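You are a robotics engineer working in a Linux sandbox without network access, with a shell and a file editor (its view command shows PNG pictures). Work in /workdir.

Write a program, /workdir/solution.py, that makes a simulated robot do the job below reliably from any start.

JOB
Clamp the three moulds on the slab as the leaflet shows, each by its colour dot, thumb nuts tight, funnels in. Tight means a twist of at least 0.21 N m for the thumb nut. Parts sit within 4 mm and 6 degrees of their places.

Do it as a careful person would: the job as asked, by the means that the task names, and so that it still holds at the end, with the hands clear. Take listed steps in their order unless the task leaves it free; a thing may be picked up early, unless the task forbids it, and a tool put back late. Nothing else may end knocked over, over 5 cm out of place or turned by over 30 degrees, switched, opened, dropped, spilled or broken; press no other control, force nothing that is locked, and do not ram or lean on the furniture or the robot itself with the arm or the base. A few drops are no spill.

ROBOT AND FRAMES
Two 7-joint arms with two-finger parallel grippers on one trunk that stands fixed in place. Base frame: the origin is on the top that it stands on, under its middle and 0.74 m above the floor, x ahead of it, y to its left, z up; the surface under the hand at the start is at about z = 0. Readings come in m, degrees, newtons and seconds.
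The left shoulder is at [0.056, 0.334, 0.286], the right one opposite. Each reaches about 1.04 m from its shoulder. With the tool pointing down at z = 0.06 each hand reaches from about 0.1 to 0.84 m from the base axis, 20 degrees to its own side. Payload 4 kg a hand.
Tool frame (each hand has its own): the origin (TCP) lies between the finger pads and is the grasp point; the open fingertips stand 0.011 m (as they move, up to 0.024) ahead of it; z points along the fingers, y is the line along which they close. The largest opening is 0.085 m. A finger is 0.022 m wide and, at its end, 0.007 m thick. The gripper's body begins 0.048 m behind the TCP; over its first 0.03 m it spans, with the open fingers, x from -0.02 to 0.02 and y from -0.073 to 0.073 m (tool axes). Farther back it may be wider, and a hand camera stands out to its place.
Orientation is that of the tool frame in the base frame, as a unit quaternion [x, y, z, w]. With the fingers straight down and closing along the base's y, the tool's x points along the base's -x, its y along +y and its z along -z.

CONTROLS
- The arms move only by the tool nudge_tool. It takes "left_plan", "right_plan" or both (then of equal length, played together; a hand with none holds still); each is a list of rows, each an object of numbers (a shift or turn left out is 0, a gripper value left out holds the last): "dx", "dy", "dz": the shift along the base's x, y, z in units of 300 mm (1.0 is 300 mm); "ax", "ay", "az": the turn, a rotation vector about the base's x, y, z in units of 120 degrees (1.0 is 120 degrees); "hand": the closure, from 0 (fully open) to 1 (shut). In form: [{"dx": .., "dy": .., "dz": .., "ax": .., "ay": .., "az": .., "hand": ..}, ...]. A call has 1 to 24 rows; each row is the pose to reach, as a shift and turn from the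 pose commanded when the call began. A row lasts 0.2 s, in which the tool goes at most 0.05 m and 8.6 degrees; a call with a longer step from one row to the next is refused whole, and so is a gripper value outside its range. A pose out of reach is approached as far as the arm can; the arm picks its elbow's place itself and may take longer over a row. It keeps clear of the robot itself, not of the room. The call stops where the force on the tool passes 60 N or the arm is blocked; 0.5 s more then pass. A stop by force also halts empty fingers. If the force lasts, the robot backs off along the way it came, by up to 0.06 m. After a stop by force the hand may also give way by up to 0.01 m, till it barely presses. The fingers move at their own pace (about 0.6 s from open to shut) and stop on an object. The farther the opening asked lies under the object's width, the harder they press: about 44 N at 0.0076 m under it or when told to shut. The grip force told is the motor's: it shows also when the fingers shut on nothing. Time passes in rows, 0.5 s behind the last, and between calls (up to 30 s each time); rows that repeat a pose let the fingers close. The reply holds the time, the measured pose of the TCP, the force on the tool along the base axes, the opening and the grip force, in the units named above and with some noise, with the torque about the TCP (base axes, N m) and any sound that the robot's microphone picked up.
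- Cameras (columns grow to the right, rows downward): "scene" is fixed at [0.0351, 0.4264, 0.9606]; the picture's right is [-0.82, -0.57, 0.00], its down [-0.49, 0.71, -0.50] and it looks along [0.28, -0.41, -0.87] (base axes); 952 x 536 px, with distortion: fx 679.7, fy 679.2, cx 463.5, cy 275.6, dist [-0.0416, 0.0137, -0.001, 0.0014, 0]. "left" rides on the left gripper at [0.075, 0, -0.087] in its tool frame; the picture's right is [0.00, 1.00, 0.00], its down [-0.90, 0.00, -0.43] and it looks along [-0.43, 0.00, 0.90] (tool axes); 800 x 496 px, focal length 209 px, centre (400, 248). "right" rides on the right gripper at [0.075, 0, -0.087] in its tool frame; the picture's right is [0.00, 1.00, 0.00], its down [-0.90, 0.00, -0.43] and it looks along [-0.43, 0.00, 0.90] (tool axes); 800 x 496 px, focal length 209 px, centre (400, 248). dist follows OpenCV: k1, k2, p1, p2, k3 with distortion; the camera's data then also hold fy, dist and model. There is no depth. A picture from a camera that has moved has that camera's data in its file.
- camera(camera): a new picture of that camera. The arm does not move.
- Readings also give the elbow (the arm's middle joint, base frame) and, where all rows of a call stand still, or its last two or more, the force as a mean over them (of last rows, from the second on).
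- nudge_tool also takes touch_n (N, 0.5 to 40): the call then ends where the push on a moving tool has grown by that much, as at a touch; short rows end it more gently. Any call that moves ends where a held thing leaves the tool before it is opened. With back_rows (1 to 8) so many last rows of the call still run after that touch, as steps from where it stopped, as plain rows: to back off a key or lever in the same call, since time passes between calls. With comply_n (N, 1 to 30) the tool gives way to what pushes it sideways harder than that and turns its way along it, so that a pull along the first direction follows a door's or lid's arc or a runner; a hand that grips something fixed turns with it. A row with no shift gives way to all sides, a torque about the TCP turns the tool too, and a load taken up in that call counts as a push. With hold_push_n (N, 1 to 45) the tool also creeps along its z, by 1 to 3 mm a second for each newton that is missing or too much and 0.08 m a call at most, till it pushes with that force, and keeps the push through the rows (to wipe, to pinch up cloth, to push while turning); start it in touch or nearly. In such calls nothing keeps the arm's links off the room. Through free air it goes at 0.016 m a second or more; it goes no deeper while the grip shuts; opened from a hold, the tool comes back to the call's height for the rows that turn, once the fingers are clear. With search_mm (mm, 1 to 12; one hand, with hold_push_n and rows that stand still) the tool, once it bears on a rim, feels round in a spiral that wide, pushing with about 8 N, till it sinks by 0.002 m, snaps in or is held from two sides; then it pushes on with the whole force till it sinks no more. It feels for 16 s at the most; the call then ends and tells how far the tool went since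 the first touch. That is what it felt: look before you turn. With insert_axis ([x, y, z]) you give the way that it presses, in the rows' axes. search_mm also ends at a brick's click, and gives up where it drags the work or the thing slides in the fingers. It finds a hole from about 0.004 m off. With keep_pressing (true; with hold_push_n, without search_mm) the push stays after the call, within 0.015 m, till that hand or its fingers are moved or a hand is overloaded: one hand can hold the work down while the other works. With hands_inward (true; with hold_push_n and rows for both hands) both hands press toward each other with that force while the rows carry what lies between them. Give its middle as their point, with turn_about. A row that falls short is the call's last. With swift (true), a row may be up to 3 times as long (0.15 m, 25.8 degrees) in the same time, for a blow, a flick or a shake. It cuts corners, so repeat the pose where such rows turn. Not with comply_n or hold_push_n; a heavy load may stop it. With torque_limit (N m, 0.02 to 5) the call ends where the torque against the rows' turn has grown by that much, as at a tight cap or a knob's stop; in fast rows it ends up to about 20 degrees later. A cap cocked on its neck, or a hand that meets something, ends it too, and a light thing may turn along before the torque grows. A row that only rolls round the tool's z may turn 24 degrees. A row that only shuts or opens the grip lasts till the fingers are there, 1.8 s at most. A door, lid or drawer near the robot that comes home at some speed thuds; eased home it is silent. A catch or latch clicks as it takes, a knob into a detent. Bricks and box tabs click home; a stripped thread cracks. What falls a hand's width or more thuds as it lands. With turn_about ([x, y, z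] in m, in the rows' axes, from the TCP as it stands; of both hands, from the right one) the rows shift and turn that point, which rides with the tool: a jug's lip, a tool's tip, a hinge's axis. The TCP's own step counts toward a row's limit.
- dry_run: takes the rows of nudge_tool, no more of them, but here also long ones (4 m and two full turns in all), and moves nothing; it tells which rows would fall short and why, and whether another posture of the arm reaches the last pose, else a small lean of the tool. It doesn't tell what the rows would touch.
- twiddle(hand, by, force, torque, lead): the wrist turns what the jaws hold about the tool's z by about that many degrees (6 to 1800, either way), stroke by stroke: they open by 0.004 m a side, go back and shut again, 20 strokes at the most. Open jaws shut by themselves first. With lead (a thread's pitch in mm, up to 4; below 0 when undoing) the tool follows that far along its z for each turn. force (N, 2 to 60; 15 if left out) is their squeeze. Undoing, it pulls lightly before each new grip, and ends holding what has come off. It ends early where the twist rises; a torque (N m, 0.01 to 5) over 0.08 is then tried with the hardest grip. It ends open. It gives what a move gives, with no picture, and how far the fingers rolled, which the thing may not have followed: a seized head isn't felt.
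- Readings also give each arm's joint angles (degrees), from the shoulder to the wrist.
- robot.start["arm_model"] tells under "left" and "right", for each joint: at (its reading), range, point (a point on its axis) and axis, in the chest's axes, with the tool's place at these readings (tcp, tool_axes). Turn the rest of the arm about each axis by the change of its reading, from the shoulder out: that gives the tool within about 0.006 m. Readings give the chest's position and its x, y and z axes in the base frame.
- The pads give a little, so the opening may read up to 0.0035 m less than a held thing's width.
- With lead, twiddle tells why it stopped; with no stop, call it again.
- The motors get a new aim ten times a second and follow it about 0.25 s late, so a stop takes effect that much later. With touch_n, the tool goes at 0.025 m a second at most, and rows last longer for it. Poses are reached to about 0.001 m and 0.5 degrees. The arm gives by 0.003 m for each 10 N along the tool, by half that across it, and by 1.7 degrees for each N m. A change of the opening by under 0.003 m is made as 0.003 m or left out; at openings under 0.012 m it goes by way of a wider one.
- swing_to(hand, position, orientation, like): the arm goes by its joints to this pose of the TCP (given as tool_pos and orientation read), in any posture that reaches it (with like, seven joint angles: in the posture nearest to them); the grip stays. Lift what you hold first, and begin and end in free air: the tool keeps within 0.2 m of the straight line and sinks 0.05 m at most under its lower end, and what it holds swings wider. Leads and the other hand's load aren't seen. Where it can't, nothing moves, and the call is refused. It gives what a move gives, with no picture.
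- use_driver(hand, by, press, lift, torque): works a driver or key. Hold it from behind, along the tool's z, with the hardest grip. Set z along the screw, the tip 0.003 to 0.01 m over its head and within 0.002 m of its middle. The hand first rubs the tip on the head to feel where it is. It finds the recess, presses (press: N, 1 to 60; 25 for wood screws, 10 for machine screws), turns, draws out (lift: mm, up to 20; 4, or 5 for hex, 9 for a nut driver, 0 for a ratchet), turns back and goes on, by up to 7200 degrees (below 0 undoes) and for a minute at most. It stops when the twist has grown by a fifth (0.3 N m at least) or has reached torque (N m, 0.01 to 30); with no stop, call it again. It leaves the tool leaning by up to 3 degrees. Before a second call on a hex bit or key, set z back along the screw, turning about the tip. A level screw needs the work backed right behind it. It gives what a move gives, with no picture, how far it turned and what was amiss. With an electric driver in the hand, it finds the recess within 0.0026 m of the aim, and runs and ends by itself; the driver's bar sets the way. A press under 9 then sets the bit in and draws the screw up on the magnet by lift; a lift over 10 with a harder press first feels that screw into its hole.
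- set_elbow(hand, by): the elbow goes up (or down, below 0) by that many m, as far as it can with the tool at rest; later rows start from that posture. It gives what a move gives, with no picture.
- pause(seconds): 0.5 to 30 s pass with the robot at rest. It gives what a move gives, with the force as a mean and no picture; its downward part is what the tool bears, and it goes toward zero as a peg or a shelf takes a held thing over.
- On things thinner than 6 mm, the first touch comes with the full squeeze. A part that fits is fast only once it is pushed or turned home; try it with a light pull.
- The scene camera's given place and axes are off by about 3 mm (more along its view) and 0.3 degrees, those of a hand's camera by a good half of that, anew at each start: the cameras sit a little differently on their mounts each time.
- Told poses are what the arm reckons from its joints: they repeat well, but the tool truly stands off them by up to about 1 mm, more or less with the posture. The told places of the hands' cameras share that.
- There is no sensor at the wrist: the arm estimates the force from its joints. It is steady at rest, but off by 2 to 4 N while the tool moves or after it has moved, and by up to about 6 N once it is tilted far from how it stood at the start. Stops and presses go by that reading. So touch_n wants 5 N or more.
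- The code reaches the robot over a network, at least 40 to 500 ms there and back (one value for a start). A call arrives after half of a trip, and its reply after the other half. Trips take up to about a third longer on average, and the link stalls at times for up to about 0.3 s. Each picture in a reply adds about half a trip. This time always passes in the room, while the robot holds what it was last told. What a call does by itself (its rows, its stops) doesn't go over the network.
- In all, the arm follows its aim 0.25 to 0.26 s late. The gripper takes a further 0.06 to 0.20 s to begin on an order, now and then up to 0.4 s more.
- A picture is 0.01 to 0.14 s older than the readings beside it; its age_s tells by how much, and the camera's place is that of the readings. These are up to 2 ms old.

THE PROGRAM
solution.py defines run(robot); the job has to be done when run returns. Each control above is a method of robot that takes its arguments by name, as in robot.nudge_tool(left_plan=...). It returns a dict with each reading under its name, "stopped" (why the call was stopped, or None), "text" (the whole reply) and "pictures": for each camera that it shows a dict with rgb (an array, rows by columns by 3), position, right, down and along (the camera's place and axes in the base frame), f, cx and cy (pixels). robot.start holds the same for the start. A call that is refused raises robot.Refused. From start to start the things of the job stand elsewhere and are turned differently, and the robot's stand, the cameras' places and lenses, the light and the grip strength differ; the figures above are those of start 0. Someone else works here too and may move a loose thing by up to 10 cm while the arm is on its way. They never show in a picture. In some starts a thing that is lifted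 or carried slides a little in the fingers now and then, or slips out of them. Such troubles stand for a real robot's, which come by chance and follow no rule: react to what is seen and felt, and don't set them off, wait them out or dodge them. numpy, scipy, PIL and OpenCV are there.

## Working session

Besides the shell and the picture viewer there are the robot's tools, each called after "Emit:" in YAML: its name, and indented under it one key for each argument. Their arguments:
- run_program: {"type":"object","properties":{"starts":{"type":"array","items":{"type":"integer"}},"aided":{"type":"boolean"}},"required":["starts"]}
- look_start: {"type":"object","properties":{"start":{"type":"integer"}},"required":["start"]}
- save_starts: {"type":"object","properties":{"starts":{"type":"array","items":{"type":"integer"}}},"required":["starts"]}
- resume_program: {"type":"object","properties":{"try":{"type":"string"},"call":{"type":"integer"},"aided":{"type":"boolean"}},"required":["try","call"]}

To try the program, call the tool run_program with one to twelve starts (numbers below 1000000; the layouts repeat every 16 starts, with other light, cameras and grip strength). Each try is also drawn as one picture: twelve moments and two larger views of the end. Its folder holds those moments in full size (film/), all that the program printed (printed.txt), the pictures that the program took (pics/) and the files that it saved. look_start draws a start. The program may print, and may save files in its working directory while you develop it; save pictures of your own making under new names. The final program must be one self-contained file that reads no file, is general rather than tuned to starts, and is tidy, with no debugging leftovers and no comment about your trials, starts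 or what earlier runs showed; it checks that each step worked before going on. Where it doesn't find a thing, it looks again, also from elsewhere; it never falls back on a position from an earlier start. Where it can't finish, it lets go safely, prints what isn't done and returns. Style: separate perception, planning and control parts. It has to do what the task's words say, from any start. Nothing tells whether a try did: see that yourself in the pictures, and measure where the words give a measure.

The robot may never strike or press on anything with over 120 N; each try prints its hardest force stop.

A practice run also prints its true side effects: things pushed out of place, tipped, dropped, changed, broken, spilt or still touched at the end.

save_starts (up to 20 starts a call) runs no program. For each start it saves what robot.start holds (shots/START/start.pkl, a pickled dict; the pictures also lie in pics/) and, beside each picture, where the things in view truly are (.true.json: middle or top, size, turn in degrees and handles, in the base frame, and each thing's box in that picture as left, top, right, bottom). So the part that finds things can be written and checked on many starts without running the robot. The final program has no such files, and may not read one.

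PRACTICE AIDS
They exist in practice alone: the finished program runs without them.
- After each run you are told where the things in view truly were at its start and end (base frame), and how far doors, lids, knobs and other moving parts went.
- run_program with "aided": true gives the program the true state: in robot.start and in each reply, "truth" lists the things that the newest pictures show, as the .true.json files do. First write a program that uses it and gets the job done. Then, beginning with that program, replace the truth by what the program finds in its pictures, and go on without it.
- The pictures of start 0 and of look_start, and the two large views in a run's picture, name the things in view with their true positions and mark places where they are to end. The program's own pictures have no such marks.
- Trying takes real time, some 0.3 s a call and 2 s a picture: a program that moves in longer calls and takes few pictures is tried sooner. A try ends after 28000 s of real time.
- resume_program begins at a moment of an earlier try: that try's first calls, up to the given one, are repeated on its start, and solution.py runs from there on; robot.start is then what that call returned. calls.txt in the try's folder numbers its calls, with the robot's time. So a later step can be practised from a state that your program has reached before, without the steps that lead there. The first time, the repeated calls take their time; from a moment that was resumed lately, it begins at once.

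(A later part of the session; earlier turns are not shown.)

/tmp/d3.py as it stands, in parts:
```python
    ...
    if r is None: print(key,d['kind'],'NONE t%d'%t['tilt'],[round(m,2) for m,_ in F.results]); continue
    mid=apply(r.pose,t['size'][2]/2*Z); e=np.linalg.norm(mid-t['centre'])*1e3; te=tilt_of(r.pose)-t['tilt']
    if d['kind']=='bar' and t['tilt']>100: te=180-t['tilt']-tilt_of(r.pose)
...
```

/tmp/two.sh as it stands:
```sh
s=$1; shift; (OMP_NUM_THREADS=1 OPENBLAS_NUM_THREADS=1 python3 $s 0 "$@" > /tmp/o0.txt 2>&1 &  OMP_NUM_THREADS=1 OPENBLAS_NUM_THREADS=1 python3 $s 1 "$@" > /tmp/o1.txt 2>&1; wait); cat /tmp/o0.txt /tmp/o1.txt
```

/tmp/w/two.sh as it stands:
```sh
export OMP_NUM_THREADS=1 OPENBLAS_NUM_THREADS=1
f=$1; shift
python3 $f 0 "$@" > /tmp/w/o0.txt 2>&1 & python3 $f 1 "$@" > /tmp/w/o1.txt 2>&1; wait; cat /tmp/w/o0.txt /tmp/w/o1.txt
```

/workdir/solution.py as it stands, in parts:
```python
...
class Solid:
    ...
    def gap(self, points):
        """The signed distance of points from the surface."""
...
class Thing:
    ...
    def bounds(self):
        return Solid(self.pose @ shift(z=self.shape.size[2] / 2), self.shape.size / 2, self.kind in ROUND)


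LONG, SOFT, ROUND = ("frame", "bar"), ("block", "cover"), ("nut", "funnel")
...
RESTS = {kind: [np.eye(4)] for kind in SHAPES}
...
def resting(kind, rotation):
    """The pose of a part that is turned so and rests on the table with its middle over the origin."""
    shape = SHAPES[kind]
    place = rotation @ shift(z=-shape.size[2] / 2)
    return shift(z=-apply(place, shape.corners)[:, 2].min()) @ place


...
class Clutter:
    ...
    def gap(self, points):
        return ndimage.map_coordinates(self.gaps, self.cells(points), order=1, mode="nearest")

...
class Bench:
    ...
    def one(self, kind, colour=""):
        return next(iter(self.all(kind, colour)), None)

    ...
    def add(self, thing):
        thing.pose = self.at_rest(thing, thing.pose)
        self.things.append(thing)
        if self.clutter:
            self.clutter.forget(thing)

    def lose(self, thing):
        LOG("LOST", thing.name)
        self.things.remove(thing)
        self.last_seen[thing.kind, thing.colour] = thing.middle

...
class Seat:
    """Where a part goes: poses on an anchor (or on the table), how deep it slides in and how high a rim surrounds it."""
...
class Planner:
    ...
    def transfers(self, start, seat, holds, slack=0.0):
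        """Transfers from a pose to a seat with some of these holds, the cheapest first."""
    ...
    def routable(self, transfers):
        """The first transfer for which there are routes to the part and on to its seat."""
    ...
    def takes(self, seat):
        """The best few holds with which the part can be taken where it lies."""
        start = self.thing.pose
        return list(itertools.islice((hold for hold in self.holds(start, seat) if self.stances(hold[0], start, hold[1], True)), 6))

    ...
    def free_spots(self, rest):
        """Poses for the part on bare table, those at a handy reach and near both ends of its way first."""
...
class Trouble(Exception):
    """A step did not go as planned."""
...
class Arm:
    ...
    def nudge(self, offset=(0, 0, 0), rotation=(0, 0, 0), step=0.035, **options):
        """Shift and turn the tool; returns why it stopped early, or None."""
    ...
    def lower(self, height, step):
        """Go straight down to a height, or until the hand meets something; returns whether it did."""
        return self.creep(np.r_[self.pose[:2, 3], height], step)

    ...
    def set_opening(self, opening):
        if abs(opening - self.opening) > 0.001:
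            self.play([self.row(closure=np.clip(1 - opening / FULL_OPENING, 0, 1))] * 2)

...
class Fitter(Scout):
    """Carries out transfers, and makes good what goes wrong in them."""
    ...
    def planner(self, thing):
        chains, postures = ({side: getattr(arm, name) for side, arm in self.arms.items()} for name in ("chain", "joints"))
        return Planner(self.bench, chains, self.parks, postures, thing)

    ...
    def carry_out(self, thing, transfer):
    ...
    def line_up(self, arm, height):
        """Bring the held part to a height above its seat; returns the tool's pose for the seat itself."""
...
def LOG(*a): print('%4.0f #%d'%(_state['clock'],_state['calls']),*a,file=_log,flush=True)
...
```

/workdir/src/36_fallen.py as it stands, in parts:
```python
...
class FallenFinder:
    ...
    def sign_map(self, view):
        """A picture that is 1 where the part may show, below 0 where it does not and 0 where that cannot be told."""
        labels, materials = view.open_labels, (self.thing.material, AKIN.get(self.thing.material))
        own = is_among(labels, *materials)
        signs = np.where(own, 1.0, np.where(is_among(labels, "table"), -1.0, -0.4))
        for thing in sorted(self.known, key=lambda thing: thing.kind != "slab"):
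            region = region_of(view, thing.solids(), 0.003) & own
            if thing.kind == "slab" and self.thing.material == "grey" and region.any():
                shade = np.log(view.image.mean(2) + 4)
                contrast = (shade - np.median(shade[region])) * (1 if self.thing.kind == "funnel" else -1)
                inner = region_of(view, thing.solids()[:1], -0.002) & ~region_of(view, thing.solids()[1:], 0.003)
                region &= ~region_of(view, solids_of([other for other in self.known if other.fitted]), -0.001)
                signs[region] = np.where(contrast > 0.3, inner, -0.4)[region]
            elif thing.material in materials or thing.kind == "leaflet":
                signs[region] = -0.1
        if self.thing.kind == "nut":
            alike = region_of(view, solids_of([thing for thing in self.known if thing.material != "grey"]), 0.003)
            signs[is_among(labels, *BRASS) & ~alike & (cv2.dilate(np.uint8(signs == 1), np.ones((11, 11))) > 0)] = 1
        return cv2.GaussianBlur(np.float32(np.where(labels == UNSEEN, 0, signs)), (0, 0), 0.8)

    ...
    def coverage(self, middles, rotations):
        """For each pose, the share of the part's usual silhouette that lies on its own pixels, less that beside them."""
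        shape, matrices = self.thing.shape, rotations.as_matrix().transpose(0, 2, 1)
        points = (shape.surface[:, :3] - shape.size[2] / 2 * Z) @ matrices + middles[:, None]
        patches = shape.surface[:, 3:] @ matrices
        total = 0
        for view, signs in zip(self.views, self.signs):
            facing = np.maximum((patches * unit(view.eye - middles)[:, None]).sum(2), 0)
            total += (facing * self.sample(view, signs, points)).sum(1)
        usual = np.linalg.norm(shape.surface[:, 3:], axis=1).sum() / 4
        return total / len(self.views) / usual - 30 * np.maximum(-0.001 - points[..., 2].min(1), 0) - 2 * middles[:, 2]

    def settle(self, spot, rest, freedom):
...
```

```bash
cd /workdir; python3 - <<'EOF'
def sub(f,a,b):
    s=open(f).read(); assert s.count(a)==1,(f,a,s.count(a)); open(f,'w').write(s.replace(a,b))
F='src/36_fallen.py'
sub(F,'''                signs[region] = -0.1
''','''                signs[region] = 0.5 if thing.kind in SOFT and thing.colour == self.thing.colour else -0.1  # the halves stack
''')
sub(F,'''        return total / len(self.views) / usual - 30 * np.maximum(-0.001 - points[..., 2].min(1), 0) - 2 * middles[:, 2]
''','''        gaps = [other.bounds().gap(middles) - 0.007 for other in self.known if other.colour and other.colour == self.thing.colour]
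        sunk = np.maximum(-np.min(gaps + [points[..., 2].min(1) + 0.001], 0), 0)  # into the table or the mould's other half
        return total / len(self.views) / usual - 30 * sunk - 2 * middles[:, 2]
''')
EOF
cat > dev/inject.py <<'EOF'

# practice only: leave parts badly, from touching height, to exercise the recovery
_inj={'rng':None,'done':set(),'rolled':False}
def _rng(f):
    if _inj['rng'] is None: _inj['rng']=np.random.default_rng(int(f.arms['left'].link.robot.start['pictures']['scene']['rgb'].sum()))
    return _inj['rng']
def _truth(f,tag):
    T=f.arms['left'].link.readings.get('truth')
    if T: LOG('TRUTH',tag)
def _misplace(self,arm):
    t=self.held; seat=self.transfer.seat; rng=_rng(self); key=(t.name,round(seat.places[0][0,3],3))
    if not seat.anchor or seat.anchor.kind=='holder' or key in _inj['done']: return
    _inj['done'].add(key)
    if rng.random()>{'frame':.5,'block':.35,'cover':.45,'bar':.6,'nut':.25,'funnel':.25}[t.kind]: return
    goal=self.line_up(arm,seat.depth+0.005); mode=rng.random()
    r=0 if mode<0.3 else rng.uniform(0.002,0.014); a=rng.uniform(0,6.28); yaw=0 if mode<0.3 else rng.uniform(-1,1)*(4 if t.kind in LONG else 25)
    LOG('INJECT',t.name,round(r*1e3,1),round(yaw))
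    arm.nudge([r*np.cos(a),r*np.sin(a),0],[0,0,yaw]); arm.lower(goal[2,3]+(0.002 if t.kind not in ROUND else -0.002),0.001)
    arm.set_opening(arm.opening+0.012); arm.nudge(0.045*Z); arm.set_opening(0.0)
    raise Trouble('injected slip')
_put,_screw=Fitter.put,Fitter.screw_on
def _put2(self,arm): _misplace(self,arm); _put(self,arm)
def _screw2(self,arm): _misplace(self,arm); _screw(self,arm)
Fitter.put,Fitter.screw_on=_put2,_screw2
_work2=work_on
def work_on(fitter,kind,colour,seat):
    if kind=='frame' and not _inj['rolled'] and fitter.bench.one('frame'):
        _inj['rolled']=True; t=fitter.bench.one('frame'); rng=_rng(fitter); u=rng.random()
        for rests in ([RESTS['frame'][1:3]] if u<0.7 else [])+([RESTS['frame'][3:]] if u<0.2 else []):
            P=fitter.planner(t); tr=None
            for rest in rests:
                rest=resting('frame',rest); takes=P.takes(Seat(None,[rest]))
                for spot in itertools.islice(P.free_spots(rest,t.pose),30) if takes and not tr else ():
                    if tr:=P.routable(P.transfers(t.pose,Seat(None,[spot]),takes)[:2]): break
            LOG('INJECT roll',bool(tr))
            if not tr: break
            fitter.carry_out(t,tr)
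            if t not in fitter.bench.things: return
        if u<0.7: fitter.bench.lose(t); return
    return _work2(fitter,kind,colour,seat)
EOF
bash build.sh dev/inject.py; python3 dev/lint.py solution.py | grep -v "unused local"; time bash /tmp/two.sh /tmp/d3.py cover block | sort | cut -c1-150
```

```text
never used: ['_truth', 'run']
self/arm/bench attrs not defined: ['CARRY_HEIGHT', 'CELL', 'LEVELS', 'STEP', 'TALLEST']
177.0 cover t180 err 2 -2  5s [2.1]
177.1 block t0 err 2 3  5s [1.94]
177.2 block t0 err 2 3  6s [1.92]
177.3 cover t0 err 2 2  5s [2.0]
180.0 cover t0 err 2 1  5s [2.12]
180.1 block t0 err 1 1  6s [2.01]
180.2 block t0 err 2 1  6s [1.99]
180.3 cover t90 err 1 0  5s [1.7]
181.0 cover t0 err 1 1  5s [2.02, 0.97]
181.1 block t0 err 1 3  7s [2.0]
181.2 cover t90 err 1 -1  4s [1.72]
181.3 block t169 err 1 1  7s [2.03]
182.0 block t169 err 1 -1  7s [2.07]
182.1 cover t22 err 0 1  5s [2.02]
182.2 cover t0 err 0 2  5s [2.12]
182.3 block t0 err 1 1  6s [2.06, 1.22]
183.0 cover t0 err 1 2  5s [1.84]
183.1 cover t180 err 1 -1  5s [1.98]
183.2 cover t0 err 1 2  5s [2.04]
188.0 cover t0 err 2 1  5s [2.0]
188.1 cover t0 err 1 1  5s [1.99]
188.2 block t0 err 2 1  6s [2.04]
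190.0 block t0 err 1 3  7s [1.97]
190.1 block t0 err 1 1  5s [1.97]
190.2 cover t180 err 1 -2  5s [2.06]
191.0 cover t90 err 2 -0  5s [1.73, 1.03]
191.1 block t169 err 2 -0  6s [1.89]
191.2 block t0 err 1 0  7s [1.97]
191.3 cover t180 err 2 -1  4s [1.95]
real	1m22.884s
user	2m39.590s
sys	0m0.505s
```

```bash
cd /workdir; sed 's|^    mid=apply(r.pose|    print([(round(m,2),g.middle.round(3),round(tilt_of(g.pose))) for m,g in G if m],[(o.name,o.middle.round(3)) for o in known if o.colour==d["colour"]],[(x["name"],x["centre"],x["tilt"]) for x in T if d["colour"] in x["name"]])\n    mid=apply(r.pose|' /tmp/d3.py > /tmp/d3v.py; bash /tmp/two.sh /tmp/d3v.py 181.0 182.3 191.0
```

```text
[(np.float64(2.02), array([0.307, 0.323, 0.011]), 1), (np.float64(0.97), array([0.368, 0.284, 0.002]), 180)] [('pink block', array([0.363, 0.286, 0.012]))] [('pink mould block', [0.365, 0.287, 0.015], 0), ('pink mould cover', [0.307, 0.324, 0.011], 0)]
181.0 cover t0 err 1 1  5s [2.02, 0.97]
[(np.float64(1.73), array([0.351, 0.185, 0.02 ]), 90), (np.float64(1.03), array([0.312, 0.332, 0.002]), 178)] [('pink block', array([0.316, 0.327, 0.012]))] [('pink mould block', [0.317, 0.328, 0.015], 0), ('pink mould cover', [0.353, 0.185, 0.021], 90)]
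191.0 cover t90 err 2 -0  4s [1.73, 1.03]
[(np.float64(2.06), array([0.459, 0.234, 0.012]), 1), (np.float64(1.22), array([0.287, 0.363, 0.022]), 178)] [('yellow cover', array([0.283, 0.37 , 0.011]))] [('yellow mould block', [0.458, 0.233, 0.015], 0), ('yellow mould cover', [0.287, 0.363, 0.023], 0)]
182.3 block t0 err 1 1  6s [2.06, 1.22]
```

```bash
cd /workdir; python3 - <<'EOF'
def sub(f,a,b):
    s=open(f).read(); assert s.count(a)==1,(f,a,s.count(a)); open(f,'w').write(s.replace(a,b))
F='src/36_fallen.py'
sub(F,'''        gaps = [other.bounds().gap(middles) - 0.007 for other in self.known if other.colour and other.colour == self.thing.colour]
        sunk = np.maximum(-np.min(gaps + [points[..., 2].min(1) + 0.001], 0), 0)  # into the table or the mould's other half
''','''        sunk = np.maximum(-0.001 - points[..., 2].min(1), 0)  # into the table, and into the mould's other half
        for other in [other for other in self.known if other.kind in SOFT and other.colour == self.thing.colour]:
            sunk += 3 * np.maximum(0.008 - other.bounds().gap(middles), 0)
''')
EOF
bash /tmp/two.sh /tmp/d3v.py 181.0 182.3 191.0 | grep err; bash build.sh dev/inject.py
```

```text
181.0 cover t0 err 1 1  5s [2.02]
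191.0 cover t90 err 2 -0  5s [1.73]
182.3 block t0 err 1 1  6s [2.06]
```

Emit:
run_program:
  starts: [260,261,262,263,264,265,266,267,268,269,270,271]
  aided: true

```text
start 260: the program ran to its end; ended at 1167 s after 517 calls; force stops 0; side effects: none; picture: runs/022_start260/film.png
truly, at the start (base frame, m): clamping slab middle [0.272, 0.069, 0.045], turned 176.0 degrees; pocket frame middle [0.134, 0.526, 0.023], turned -67.0 degrees; clamp bar middle [0.389, -0.34, 0.006], turned 12.0 degrees; pink mould block middle [0.412, 0.312, 0.015], turned 70.0 degrees; pink mould cover middle [0.287, 0.244, 0.011], turned 17.0 degrees; small funnel middle [0.198, -0.066, 0.022], turned -172.0 degrees; blue mould block middle [0.423, 0.491, 0.015], turned 99.0 degrees; blue mould cover middle [0.453, 0.572, 0.011], turned 83.0 degrees; small funnel middle [0.292, -0.048, 0.022], turned 170.0 degrees; yellow mould block middle [0.155, 0.241, 0.015], turned -142.0 degrees; yellow mould cover middle [0.327, 0.556, 0.011], turned 6.0 degrees; small funnel middle [0.325, -0.157, 0.022], turned -146.0 degrees; thumb nut middle [0.175, -0.218, 0.009], turned -136.0 degrees; thumb nut middle [0.461, -0.15, 0.009], turned -99.0 degrees; wood stain tin middle [0.63, 0.7, 0.059], turned -78.0 degrees; leaflet middle [0.591, 0.096, 0.133], turned -89.0 degrees
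truly, at the end (base frame, m): clamping slab middle [0.273, 0.069, 0.045], turned 176.0 degrees; pocket frame middle [0.273, 0.07, 0.045], turned 176.0 degrees; clamp bar middle [0.282, 0.019, 0.028], turned 176.0 degrees; pink mould block middle [0.332, 0.065, 0.037], turned -4.0 degrees; pink mould cover middle [0.332, 0.065, 0.057], turned -3.0 degrees; small funnel middle [0.198, -0.066, 0.022], turned -172.0 degrees; blue mould block middle [0.272, 0.069, 0.037], turned -4.0 degrees; blue mould cover middle [0.273, 0.069, 0.057], turned -3.0 degrees; small funnel middle [0.292, -0.048, 0.022], turned 170.0 degrees; yellow mould block middle [0.214, 0.074, 0.037], turned 176.0 degrees; yellow mould cover middle [0.214, 0.074, 0.057], turned 177.0 degrees; small funnel middle [0.325, -0.157, 0.022], turned -146.0 degrees; thumb nut middle [0.175, -0.218, 0.009], turned -136.0 degrees; thumb nut middle [0.461, -0.15, 0.009], turned -99.0 degrees
injected slip
injected slip
injected slip
there is no way to move the bar
there is no way to move the bar
there is no way to move the bar
there is no way to move the bar
there is no way to move the bar
there is no way to move the bar
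there is no way to move the bar
there is no way to move the bar
Not fitted: bar, nut, nut, funnel, funnel, funnel

start 261: the program ran to its end; ended at 2019 s after 913 calls; force stops 0; side effects: none; picture: runs/022_start261/film.png
truly, at the start (base frame, m): clamping slab middle [0.229, 0.057, 0.045], turned -46.0 degrees; pocket frame middle [0.454, 0.151, 0.023], turned -90.0 degrees; clamp bar middle [0.252, -0.146, 0.006], turned -1.0 degrees; pink mould block middle [0.365, 0.287, 0.015], turned -22.0 degrees; pink mould cover middle [0.206, 0.42, 0.011], turned 41.0 degrees; small funnel middle [0.221, -0.293, 0.022], turned -74.0 degrees; blue mould block middle [0.359, 0.396, 0.015], turned -131.0 degrees; blue mould cover middle [0.258, 0.276, 0.011], turned -10.0 degrees; small funnel middle [0.308, -0.243, 0.033], turned -87.0 degrees; yellow mould block middle [0.649, 0.39, 0.015], turned 69.0 degrees; yellow mould cover middle [0.237, 0.568, 0.011], turned 165.0 degrees; small funnel middle [0.412, -0.273, 0.022], turned -169.0 degrees; thumb nut middle [0.182, -0.419, 0.009], turned -119.0 degrees; thumb nut middle [0.359, -0.374, 0.009], turned -173.0 degrees; wood stain tin middle [0.68, 0.55, 0.059], turned -78.0 degrees; leaflet middle [0.651, -0.048, 0.133], turned -89.0 degrees
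truly, at the end (base frame, m): clamping slab middle [0.228, 0.056, 0.045], turned -47.0 degrees; pocket frame middle [0.228, 0.057, 0.045], turned 133.0 degrees; clamp bar middle [0.228, 0.057, 0.074], turned -47.0 degrees; pink mould block middle [0.187, 0.099, 0.037], turned -47.0 degrees; pink mould cover middle [0.187, 0.099, 0.057], turned -47.0 degrees; small funnel middle [0.228, 0.057, 0.086], turned -91.0 degrees; blue mould block middle [0.229, 0.056, 0.037], turned 133.0 degrees; blue mould cover middle [0.229, 0.056, 0.057], turned -47.0 degrees; small funnel middle [0.269, 0.014, 0.086], turned -52.0 degrees; yellow mould block middle [0.269, 0.013, 0.037], turned -47.0 degrees; yellow mould cover middle [0.269, 0.013, 0.057], turned -46.0 degrees; small funnel middle [0.187, 0.1, 0.086], turned -46.0 degrees; thumb nut middle [0.311, -0.033, 0.088], turned -163.0 degrees; thumb nut middle [0.144, 0.145, 0.088], turned -127.0 degrees
injected slip
injected slip
the part slipped out of the fingers
injected slip
injected slip
The moulds are clamped and the funnels are in.

start 262: the program ran to its end; ended at 1759 s after 794 calls; force stops 0; side effects: none; picture: runs/022_start262/film.png
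truly, at the start (base frame, m): clamping slab middle [0.272, 0.144, 0.045], turned 122.0 degrees; pocket frame middle [0.335, 0.36, 0.023], turned 2.0 degrees; clamp bar middle [0.378, -0.066, 0.006], turned 6.0 degrees; pink mould block middle [0.487, 0.158, 0.015], turned -141.0 degrees; small funnel middle [0.29, -0.243, 0.022], turned 59.0 degrees; blue mould block middle [0.587, 0.388, 0.015], turned -87.0 degrees; blue mould cover middle [0.45, 0.471, 0.011], turned 133.0 degrees; small funnel middle [0.361, -0.229, 0.022], turned 3.0 degrees; yellow mould block middle [0.475, 0.258, 0.015], turned -167.0 degrees; yellow mould cover middle [0.295, 0.455, 0.011], turned 148.0 degrees; small funnel middle [0.52, -0.224, 0.022], turned -80.0 degrees; thumb nut middle [0.446, -0.362, 0.009], turned -106.0 degrees; thumb nut middle [0.602, -0.257, 0.009], turned -152.0 degrees; funnel holder middle [0.37, -0.17, 0.014], turned -90.0 degrees; leaflet middle [0.648, 0.077, 0.133], turned -87.0 degrees
truly, at the end (base frame, m): clamping slab middle [0.271, 0.143, 0.045], turned 122.0 degrees; pocket frame middle [0.272, 0.143, 0.045], turned -58.0 degrees; clamp bar middle [0.272, 0.142, 0.074], turned -58.0 degrees; pink mould block middle [0.303, 0.092, 0.037], turned 122.0 degrees; pink mould cover middle [0.303, 0.092, 0.057], turned -57.0 degrees; small funnel middle [0.271, 0.143, 0.086], turned 37.0 degrees; blue mould block middle [0.272, 0.144, 0.037], turned -58.0 degrees; blue mould cover middle [0.272, 0.144, 0.057], turned 122.0 degrees; small funnel middle [0.303, 0.092, 0.086], turned 4.0 degrees; yellow mould block middle [0.24, 0.194, 0.037], turned -58.0 degrees; yellow mould cover middle [0.239, 0.195, 0.057], turned 122.0 degrees; small funnel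 middle [0.24, 0.194, 0.086], turned 11.0 degrees; thumb nut middle [0.207, 0.247, 0.088], turned -93.0 degrees; thumb nut middle [0.336, 0.04, 0.088], turned -115.0 degrees
injected slip
injected slip
injected slip
injected slip
injected slip
injected slip
The moulds are clamped and the funnels are in.

start 263: the program ran to its end; ended at 2203 s after 964 calls; force stops 0; side effects: none; picture: runs/022_start263/film.png
truly, at the start (base frame, m): clamping slab middle [0.339, -0.033, 0.045], turned -173.0 degrees; pocket frame middle [0.396, 0.218, 0.023], turned 55.0 degrees; clamp bar middle [0.534, -0.165, 0.006], turned -9.0 degrees; pink mould block middle [0.374, 0.581, 0.015], turned 140.0 degrees; pink mould cover middle [0.259, 0.403, 0.011], turned -124.0 degrees; small funnel middle [0.185, -0.226, 0.012], turned -170.0 degrees; blue mould block middle [0.451, 0.416, 0.015], turned 154.0 degrees; blue mould cover middle [0.233, 0.577, 0.011], turned 93.0 degrees; small funnel middle [0.346, -0.281, 0.022], turned -72.0 degrees; yellow mould block middle [0.244, 0.178, 0.015], turned 39.0 degrees; yellow mould cover middle [0.56, 0.402, 0.011], turned 137.0 degrees; small funnel middle [0.341, -0.2, 0.033], turned -89.0 degrees; thumb nut middle [0.21, -0.274, 0.009], turned 15.0 degrees; thumb nut middle [0.42, -0.421, 0.009], turned 103.0 degrees; leaflet middle [0.65, 0.122, 0.133], turned -86.0 degrees; funnel holder middle [0.281, -0.201, 0.014], turned -89.0 degrees
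truly, at the end (base frame, m): clamping slab middle [0.34, -0.033, 0.045], turned -173.0 degrees; pocket frame middle [0.339, -0.032, 0.045], turned -173.0 degrees; clamp bar middle [0.34, -0.032, 0.074], turned 7.0 degrees; pink mould block middle [0.398, -0.024, 0.037], turned 7.0 degrees; pink mould cover middle [0.397, -0.024, 0.057], turned -173.0 degrees; small funnel middle [0.339, -0.033, 0.086], turned -121.0 degrees; blue mould block middle [0.338, -0.032, 0.037], turned 7.0 degrees; blue mould cover middle [0.338, -0.032, 0.057], turned 7.0 degrees; small funnel middle [0.28, -0.039, 0.086], turned -125.0 degrees; yellow mould block middle [0.28, -0.039, 0.037], turned 6.0 degrees; yellow mould cover middle [0.28, -0.039, 0.057], turned 7.0 degrees; small funnel middle [0.399, -0.026, 0.086], turned -73.0 degrees; thumb nut middle [0.219, -0.047, 0.088], turned -116.0 degrees; thumb nut middle [0.461, -0.018, 0.088], turned 101.0 degrees
swing_to was refused: it found no way there; nothing moved
injected slip
injected slip
injected slip
the nut is not to be found
the nut is not to be found
injected slip
The moulds are clamped and the funnels are in.

start 264: the program ran to its end; ended at 1807 s after 798 calls; force stops 0; side effects: none; picture: runs/022_start264/film.png
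truly, at the start (base frame, m): clamping slab middle [0.334, 0.11, 0.045], turned 32.0 degrees; pocket frame middle [0.393, 0.327, 0.023], turned 6.0 degrees; clamp bar middle [0.37, -0.062, 0.006], turned 1.0 degrees; pink mould block middle [0.161, 0.325, 0.015], turned 166.0 degrees; pink mould cover middle [0.628, 0.523, 0.011], turned -33.0 degrees; small funnel middle [0.399, -0.221, 0.022], turned -95.0 degrees; blue mould block middle [0.482, 0.428, 0.015], turned -151.0 degrees; blue mould cover middle [0.357, 0.635, 0.011], turned 119.0 degrees; small funnel middle [0.34, -0.066, 0.034], turned -66.0 degrees; yellow mould block middle [0.357, 0.426, 0.015], turned 37.0 degrees; yellow mould cover middle [0.146, 0.443, 0.011], turned -90.0 degrees; small funnel middle [0.402, -0.096, 0.022], turned -127.0 degrees; thumb nut middle [0.301, -0.214, 0.009], turned -25.0 degrees; thumb nut middle [0.458, -0.287, 0.009], turned -59.0 degrees; leaflet middle [0.657, 0.121, 0.133], turned -87.0 degrees; wood stain tin middle [0.68, 0.65, 0.059], turned -78.0 degrees
truly, at the end (base frame, m): clamping slab middle [0.334, 0.11, 0.045], turned 32.0 degrees; pocket frame middle [0.334, 0.109, 0.045], turned 32.0 degrees; clamp bar middle [0.334, 0.109, 0.074], turned 33.0 degrees; pink mould block middle [0.284, 0.077, 0.037], turned -148.0 degrees; pink mould cover middle [0.285, 0.077, 0.057], turned -148.0 degrees; small funnel middle [0.284, 0.078, 0.086], turned -92.0 degrees; blue mould block middle [0.335, 0.109, 0.037], turned -148.0 degrees; blue mould cover middle [0.335, 0.109, 0.057], turned 32.0 degrees; small funnel middle [0.384, 0.142, 0.086], turned -35.0 degrees; yellow mould block middle [0.385, 0.142, 0.037], turned 33.0 degrees; yellow mould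 cover middle [0.385, 0.142, 0.057], turned -148.0 degrees; small funnel middle [0.334, 0.11, 0.086], turned -94.0 degrees; thumb nut middle [0.437, 0.175, 0.088], turned 66.0 degrees; thumb nut middle [0.231, 0.044, 0.088], turned 12.0 degrees
the frame is not where it was
injected slip
injected slip
injected slip
injected slip
injected slip
The moulds are clamped and the funnels are in.

start 265: the program ran to its end; ended at 1728 s after 798 calls; force stops 0; side effects: none; picture: runs/022_start265/film.png
truly, at the start (base frame, m): clamping slab middle [0.264, -0.016, 0.045], turned -93.0 degrees; pocket frame middle [0.136, 0.013, 0.023], turned 93.0 degrees; clamp bar middle [0.309, -0.233, 0.006], turned -2.0 degrees; pink mould block middle [0.402, 0.016, 0.015], turned 163.0 degrees; pink mould cover middle [0.311, 0.199, 0.011], turned -50.0 degrees; small funnel middle [0.238, -0.383, 0.022], turned 18.0 degrees; blue mould block middle [0.41, 0.198, 0.015], turned 142.0 degrees; blue mould cover middle [0.341, 0.327, 0.011], turned 118.0 degrees; small funnel middle [0.295, -0.281, 0.012], turned -79.0 degrees; yellow mould block middle [0.484, 0.393, 0.015], turned -143.0 degrees; yellow mould cover middle [0.188, 0.227, 0.011], turned -111.0 degrees; small funnel middle [0.413, -0.295, 0.033], turned -80.0 degrees; thumb nut middle [0.249, -0.442, 0.009], turned 122.0 degrees; thumb nut middle [0.329, -0.395, 0.009], turned 86.0 degrees; funnel holder middle [0.354, -0.306, 0.014], turned -80.0 degrees; leaflet middle [0.601, 0.014, 0.133], turned -97.0 degrees
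truly, at the end (base frame, m): clamping slab middle [0.264, -0.016, 0.045], turned -93.0 degrees; pocket frame middle [0.265, -0.016, 0.045], turned 87.0 degrees; clamp bar middle [0.264, -0.016, 0.074], turned 87.0 degrees; pink mould block middle [0.268, 0.044, 0.037], turned 86.0 degrees; pink mould cover middle [0.268, 0.044, 0.057], turned -93.0 degrees; small funnel middle [0.238, -0.383, 0.022], turned 18.0 degrees; blue mould block middle [0.265, -0.017, 0.037], turned 86.0 degrees; blue mould cover middle [0.265, -0.017, 0.057], turned 87.0 degrees; small funnel middle [0.295, -0.281, 0.012], turned -79.0 degrees; yellow mould block middle [0.261, -0.076, 0.037], turned 87.0 degrees; yellow mould cover middle [0.261, -0.075, 0.057], turned 86.0 degrees; small funnel middle [0.413, -0.295, 0.033], turned -80.0 degrees; thumb nut middle [0.249, -0.442, 0.009], turned 122.0 degrees; thumb nut middle [0.329, -0.395, 0.009], turned 86.0 degrees; lid middle [0.61, -0.56, 0.1], turned -107.0 degrees; funnel holder middle [0.354, -0.306, 0.014], turned -80.0 degrees
injected slip
injected slip
injected slip
the bar is not to be found
the bar is not to be found
the bar is not to be found
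the bar is not to be found
the bar is not to be found
the bar is not to be found
the bar is not to be found
the bar is not to be found
Not fitted: bar, nut, nut, funnel, funnel, funnel

start 266: the program ran to its end; ended at 1114 s after 621 calls; force stops 0; side effects: none; picture: runs/022_start266/film.png
truly, at the start (base frame, m): clamping slab middle [0.199, 0.07, 0.045], turned -94.0 degrees; pocket frame middle [0.32, 0.277, 0.023], turned 2.0 degrees; clamp bar middle [0.386, -0.144, 0.006], turned 3.0 degrees; pink mould block middle [0.35, 0.382, 0.015], turned 158.0 degrees; pink mould cover middle [0.456, 0.567, 0.011], turned -43.0 degrees; small funnel middle [0.242, -0.144, 0.022], turned -61.0 degrees; blue mould block middle [0.55, 0.409, 0.015], turned 114.0 degrees; blue mould cover middle [0.15, 0.484, 0.011], turned -97.0 degrees; small funnel middle [0.389, -0.158, 0.034], turned -5.0 degrees; yellow mould block middle [0.33, 0.187, 0.015], turned 75.0 degrees; yellow mould cover middle [0.236, 0.42, 0.011], turned 139.0 degrees; small funnel middle [0.463, -0.146, 0.034], turned -88.0 degrees; thumb nut middle [0.145, -0.179, 0.009], turned -119.0 degrees; thumb nut middle [0.403, -0.295, 0.009], turned -79.0 degrees; leaflet middle [0.66, 0.004, 0.133], turned -89.0 degrees; wood stain tin middle [0.68, 0.6, 0.059], turned -78.0 degrees
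truly, at the end (base frame, m): clamping slab middle [0.199, 0.07, 0.045], turned -94.0 degrees; pocket frame middle [0.199, 0.07, 0.045], turned -94.0 degrees; clamp bar middle [0.248, 0.078, 0.028], turned 87.0 degrees; pink mould block middle [0.202, 0.129, 0.037], turned 86.0 degrees; pink mould cover middle [0.202, 0.129, 0.057], turned -93.0 degrees; small funnel middle [0.31, -0.221, 0.033], turned -61.0 degrees; blue mould block middle [0.199, 0.07, 0.037], turned 86.0 degrees; blue mould cover middle [0.199, 0.07, 0.057], turned 86.0 degrees; small funnel middle [0.37, -0.221, 0.033], turned -4.0 degrees; yellow mould block middle [0.195, 0.01, 0.037], turned 86.0 degrees; yellow mould cover middle [0.195, 0.011, 0.057], turned 86.0 degrees; small funnel middle [0.43, -0.221, 0.033], turned -87.0 degrees; thumb nut middle [0.145, -0.179, 0.009], turned -119.0 degrees; thumb nut middle [0.403, -0.295, 0.009], turned -79.0 degrees
injected slip
the pink cover did not come between the fingers
injected slip
injected slip
there is no way to move the bar
there is no way to move the bar
there is no way to move the bar
there is no way to move the bar
there is no way to move the bar
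there is no way to move the bar
there is no way to move the bar
there is no way to move the bar
Not fitted: bar, nut, nut, funnel, funnel, funnel

start 267: the program ran to its end; ended at 1407 s after 676 calls; force stops 0; side effects: none; picture: runs/022_start267/film.png
truly, at the start (base frame, m): clamping slab middle [0.367, 0.202, 0.045], turned -89.0 degrees; pocket frame middle [0.625, 0.228, 0.023], turned -11.0 degrees; clamp bar middle [0.251, 0.003, 0.006], turned -80.0 degrees; pink mould block middle [0.718, -0.01, 0.015], turned -131.0 degrees; pink mould cover middle [0.612, -0.053, 0.011], turned -114.0 degrees; small funnel middle [0.089, 0.118, 0.012], turned -157.0 degrees; blue mould block middle [0.461, -0.113, 0.015], turned 53.0 degrees; blue mould cover middle [0.504, 0.015, 0.011], turned -84.0 degrees; small funnel middle [0.247, 0.041, 0.034], turned 143.0 degrees; yellow mould block middle [0.852, -0.025, 0.015], turned -5.0 degrees; yellow mould cover middle [0.697, -0.241, 0.011], turned 88.0 degrees; small funnel middle [0.086, -0.023, 0.012], turned -89.0 degrees; thumb nut middle [0.008, 0.15, 0.009], turned -8.0 degrees; thumb nut middle [0.089, -0.138, 0.009], turned -65.0 degrees; leaflet middle [0.436, -0.264, 0.133], turned 179.0 degrees
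truly, at the end (base frame, m): clamping slab middle [0.367, 0.202, 0.045], turned -89.0 degrees; pocket frame middle [0.367, 0.203, 0.045], turned 91.0 degrees; clamp bar middle [0.415, 0.199, 0.028], turned -90.0 degrees; pink mould block middle [0.366, 0.263, 0.037], turned -89.0 degrees; pink mould cover middle [0.366, 0.263, 0.057], turned -88.0 degrees; small funnel middle [0.089, 0.118, 0.012], turned -157.0 degrees; blue mould block middle [0.367, 0.203, 0.037], turned 91.0 degrees; blue mould cover middle [0.367, 0.203, 0.057], turned -88.0 degrees; small funnel middle [0.151, 0.0, 0.033], turned 115.0 degrees; yellow mould block middle [0.368, 0.143, 0.037], turned 91.0 degrees; yellow mould cover middle [0.367, 0.144, 0.057], turned 91.0 degrees; small funnel middle [0.086, -0.023, 0.012], turned -89.0 degrees; thumb nut middle [0.008, 0.15, 0.009], turned -8.0 degrees; thumb nut middle [0.089, -0.138, 0.009], turned -65.0 degrees
swing_to was refused: it found no way there; nothing moved
injected slip
injected slip
injected slip
injected slip
injected slip
injected slip
injected slip
there is no way to move the bar
there is no way to move the bar
there is no way to move the bar
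there is no way to move the bar
there is no way to move the bar
there is no way to move the bar
there is no way to move the bar
there is no way to move the bar
Not fitted: bar, nut, nut, funnel, funnel, funnel

start 268: the program ran to its end; ended at 1446 s after 593 calls; force stops 0; side effects: none; picture: runs/022_start268/film.png
truly, at the start (base frame, m): clamping slab middle [0.218, 0.005, 0.045], turned -43.0 degrees; pocket frame middle [0.463, 0.017, 0.023], turned 95.0 degrees; clamp bar middle [0.252, -0.223, 0.006], turned 167.0 degrees; pink mould block middle [0.522, 0.393, 0.015], turned 146.0 degrees; pink mould cover middle [0.511, 0.303, 0.011], turned -81.0 degrees; small funnel middle [0.26, -0.376, 0.022], turned -98.0 degrees; blue mould block middle [0.238, 0.336, 0.015], turned -12.0 degrees; blue mould cover middle [0.122, 0.212, 0.011], turned 79.0 degrees; small funnel middle [0.371, -0.365, 0.033], turned -91.0 degrees; yellow mould block middle [0.44, 0.243, 0.015], turned 89.0 degrees; yellow mould cover middle [0.326, 0.326, 0.011], turned -80.0 degrees; small funnel middle [0.44, -0.318, 0.022], turned 112.0 degrees; thumb nut middle [0.398, -0.461, 0.009], turned 37.0 degrees; thumb nut middle [0.489, -0.467, 0.009], turned 71.0 degrees; wood stain tin middle [0.68, 0.45, 0.059], turned -78.0 degrees; leaflet middle [0.639, -0.13, 0.133], turned -91.0 degrees
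truly, at the end (base frame, m): clamping slab middle [0.219, 0.005, 0.045], turned -42.0 degrees; pocket frame middle [0.218, 0.005, 0.045], turned 138.0 degrees; clamp bar middle [0.218, 0.004, 0.074], turned 138.0 degrees; pink mould block middle [0.174, 0.044, 0.037], turned 138.0 degrees; pink mould cover middle [0.175, 0.044, 0.057], turned 138.0 degrees; small funnel middle [0.219, 0.005, 0.086], turned -110.0 degrees; blue mould block middle [0.219, 0.005, 0.037], turned -43.0 degrees; blue mould cover middle [0.219, 0.005, 0.057], turned -42.0 degrees; small funnel middle [0.174, 0.046, 0.086], turned -74.0 degrees; yellow mould block middle [0.262, -0.035, 0.037], turned 137.0 degrees; yellow mould cover middle [0.262, -0.035, 0.057], turned -42.0 degrees; small funnel middle [0.263, -0.036, 0.086], turned -156.0 degrees; thumb nut middle [0.129, 0.087, 0.088], turned 15.0 degrees; thumb nut middle [0.308, -0.077, 0.088], turned 159.0 degrees; funnel holder middle [0.371, -0.365, 0.014], turned -91.0 degrees
injected slip
injected slip
injected slip
injected slip
injected slip
The moulds are clamped and the funnels are in.

start 269: the program ran to its end; ended at 1660 s after 709 calls; force stops 0; side effects: none; picture: runs/022_start269/film.png
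truly, at the start (base frame, m): clamping slab middle [0.45, 0.117, 0.045], turned -91.0 degrees; pocket frame middle [0.675, 0.258, 0.023], turned -178.0 degrees; clamp bar middle [0.287, 0.114, 0.006], turned 105.0 degrees; pink mould block middle [0.438, -0.101, 0.015], turned -21.0 degrees; pink mould cover middle [0.821, -0.188, 0.011], turned -27.0 degrees; small funnel middle [0.104, 0.035, 0.022], turned -126.0 degrees; blue mould block middle [0.593, 0.026, 0.015], turned 142.0 degrees; blue mould cover middle [0.727, -0.108, 0.011], turned 156.0 degrees; small funnel middle [0.187, -0.052, 0.033], turned -177.0 degrees; yellow mould block middle [0.659, -0.185, 0.015], turned -3.0 degrees; yellow mould cover middle [0.783, 0.088, 0.011], turned -7.0 degrees; small funnel middle [0.149, -0.162, 0.012], turned 134.0 degrees; thumb nut middle [0.123, 0.113, 0.009], turned 146.0 degrees; thumb nut middle [0.056, -0.103, 0.009], turned -40.0 degrees; leaflet middle [0.527, -0.319, 0.133], turned -180.0 degrees; funnel holder middle [0.187, -0.052, 0.014], turned -177.0 degrees
truly, at the end (base frame, m): clamping slab middle [0.45, 0.117, 0.045], turned -91.0 degrees; pocket frame middle [0.45, 0.118, 0.045], turned 89.0 degrees; clamp bar middle [0.451, 0.117, 0.074], turned 89.0 degrees; pink mould block middle [0.451, 0.177, 0.037], turned 89.0 degrees; pink mould cover middle [0.451, 0.177, 0.057], turned 90.0 degrees; small funnel middle [0.451, 0.117, 0.086], turned -68.0 degrees; blue mould block middle [0.449, 0.117, 0.037], turned 89.0 degrees; blue mould cover middle [0.449, 0.116, 0.057], turned 89.0 degrees; small funnel middle [0.45, 0.057, 0.086], turned -118.0 degrees; yellow mould block middle [0.45, 0.058, 0.037], turned 88.0 degrees; yellow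 mould cover middle [0.45, 0.058, 0.057], turned -91.0 degrees; small funnel middle [0.453, 0.177, 0.086], turned 137.0 degrees; thumb nut middle [0.448, -0.005, 0.088], turned 156.0 degrees; thumb nut middle [0.452, 0.239, 0.088], turned -46.0 degrees
injected slip
injected slip
injected slip
injected slip
the nut has come off its stud
the nut is not where it was
The moulds are clamped and the funnels are in.

start 270: the program ran to its end; ended at 1651 s after 625 calls; force stops 0; side effects: none; picture: runs/022_start270/film.png
truly, at the start (base frame, m): clamping slab middle [0.193, 0.071, 0.045], turned -75.0 degrees; pocket frame middle [0.371, 0.034, 0.023], turned -83.0 degrees; clamp bar middle [0.409, -0.16, 0.006], turned -5.0 degrees; pink mould block middle [0.644, 0.272, 0.015], turned -68.0 degrees; pink mould cover middle [0.358, 0.48, 0.011], turned 153.0 degrees; small funnel middle [0.341, -0.16, 0.034], turned -180.0 degrees; blue mould block middle [0.456, 0.369, 0.015], turned 89.0 degrees; blue mould cover middle [0.334, 0.382, 0.011], turned -27.0 degrees; small funnel middle [0.409, -0.238, 0.022], turned -97.0 degrees; yellow mould block middle [0.33, 0.287, 0.015], turned -138.0 degrees; yellow mould cover middle [0.615, 0.428, 0.011], turned 84.0 degrees; small funnel middle [0.52, -0.23, 0.022], turned 126.0 degrees; thumb nut middle [0.231, -0.334, 0.009], turned 169.0 degrees; thumb nut middle [0.505, -0.294, 0.009], turned 119.0 degrees; wood stain tin middle [0.68, 0.55, 0.059], turned -78.0 degrees; funnel holder middle [0.368, -0.275, 0.014], turned -97.0 degrees
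truly, at the end (base frame, m): clamping slab middle [0.193, 0.071, 0.045], turned -75.0 degrees; pocket frame middle [0.192, 0.071, 0.045], turned -75.0 degrees; clamp bar middle [0.192, 0.071, 0.074], turned 105.0 degrees; pink mould block middle [0.177, 0.129, 0.037], turned 105.0 degrees; pink mould cover middle [0.178, 0.128, 0.057], turned 105.0 degrees; small funnel middle [0.192, 0.071, 0.086], turned -74.0 degrees; blue mould block middle [0.192, 0.071, 0.037], turned 105.0 degrees; blue mould cover middle [0.192, 0.07, 0.057], turned -75.0 degrees; small funnel middle [0.177, 0.129, 0.086], turned -22.0 degrees; yellow mould block middle [0.206, 0.014, 0.037], turned -75.0 degrees; yellow mould cover middle [0.206, 0.014, 0.057], turned 105.0 degrees; small funnel middle [0.208, 0.014, 0.086], turned -130.0 degrees; thumb nut middle [0.224, -0.047, 0.088], turned -172.0 degrees; thumb nut middle [0.162, 0.189, 0.088], turned 105.0 degrees
injected slip
injected slip
injected slip
injected slip
the part slipped out of the fingers
The moulds are clamped and the funnels are in.

start 271: the program ran to its end; ended at 1582 s after 711 calls; force stops 0; side effects: none; picture: runs/022_start271/film.png
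truly, at the start (base frame, m): clamping slab middle [0.281, -0.114, 0.045], turned -158.0 degrees; pocket frame middle [0.289, 0.083, 0.023], turned 9.0 degrees; clamp bar middle [0.386, -0.312, 0.006], turned 10.0 degrees; pink mould block middle [0.317, 0.328, 0.015], turned -50.0 degrees; pink mould cover middle [0.411, 0.26, 0.011], turned 109.0 degrees; small funnel middle [0.27, -0.338, 0.034], turned -159.0 degrees; blue mould block middle [0.488, 0.099, 0.015], turned 149.0 degrees; blue mould cover middle [0.116, 0.217, 0.011], turned 18.0 degrees; small funnel middle [0.394, -0.313, 0.034], turned 23.0 degrees; yellow mould block middle [0.299, 0.199, 0.015], turned 49.0 degrees; yellow mould cover middle [0.479, 0.434, 0.011], turned 58.0 degrees; small funnel middle [0.486, -0.336, 0.022], turned 41.0 degrees; thumb nut middle [0.133, -0.282, 0.009], turned -111.0 degrees; thumb nut middle [0.36, -0.494, 0.009], turned -137.0 degrees; leaflet middle [0.678, -0.1, 0.133], turned -91.0 degrees; wood stain tin middle [0.68, 0.45, 0.059], turned -78.0 degrees
truly, at the end (base frame, m): clamping slab middle [0.281, -0.115, 0.045], turned -158.0 degrees; pocket frame middle [0.28, -0.115, 0.045], turned 22.0 degrees; clamp bar middle [0.28, -0.115, 0.074], turned 22.0 degrees; pink mould block middle [0.335, -0.093, 0.037], turned -158.0 degrees; pink mould cover middle [0.335, -0.093, 0.057], turned 23.0 degrees; small funnel middle [0.225, -0.138, 0.086], turned -106.0 degrees; blue mould block middle [0.279, -0.115, 0.037], turned -158.0 degrees; blue mould cover middle [0.279, -0.115, 0.057], turned 22.0 degrees; small funnel middle [0.336, -0.092, 0.086], turned 76.0 degrees; yellow mould block middle [0.225, -0.138, 0.037], turned 21.0 degrees;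 yellow mould cover middle [0.225, -0.138, 0.057], turned 22.0 degrees; small funnel middle [0.28, -0.115, 0.086], turned 123.0 degrees; thumb nut middle [0.168, -0.161, 0.088], turned -178.0 degrees; thumb nut middle [0.394, -0.069, 0.088], turned -95.0 degrees; funnel holder middle [0.396, -0.397, 0.014], turned -80.0 degrees
injected slip
injected slip
injected slip
The moulds are clamped and the funnels are in.
```

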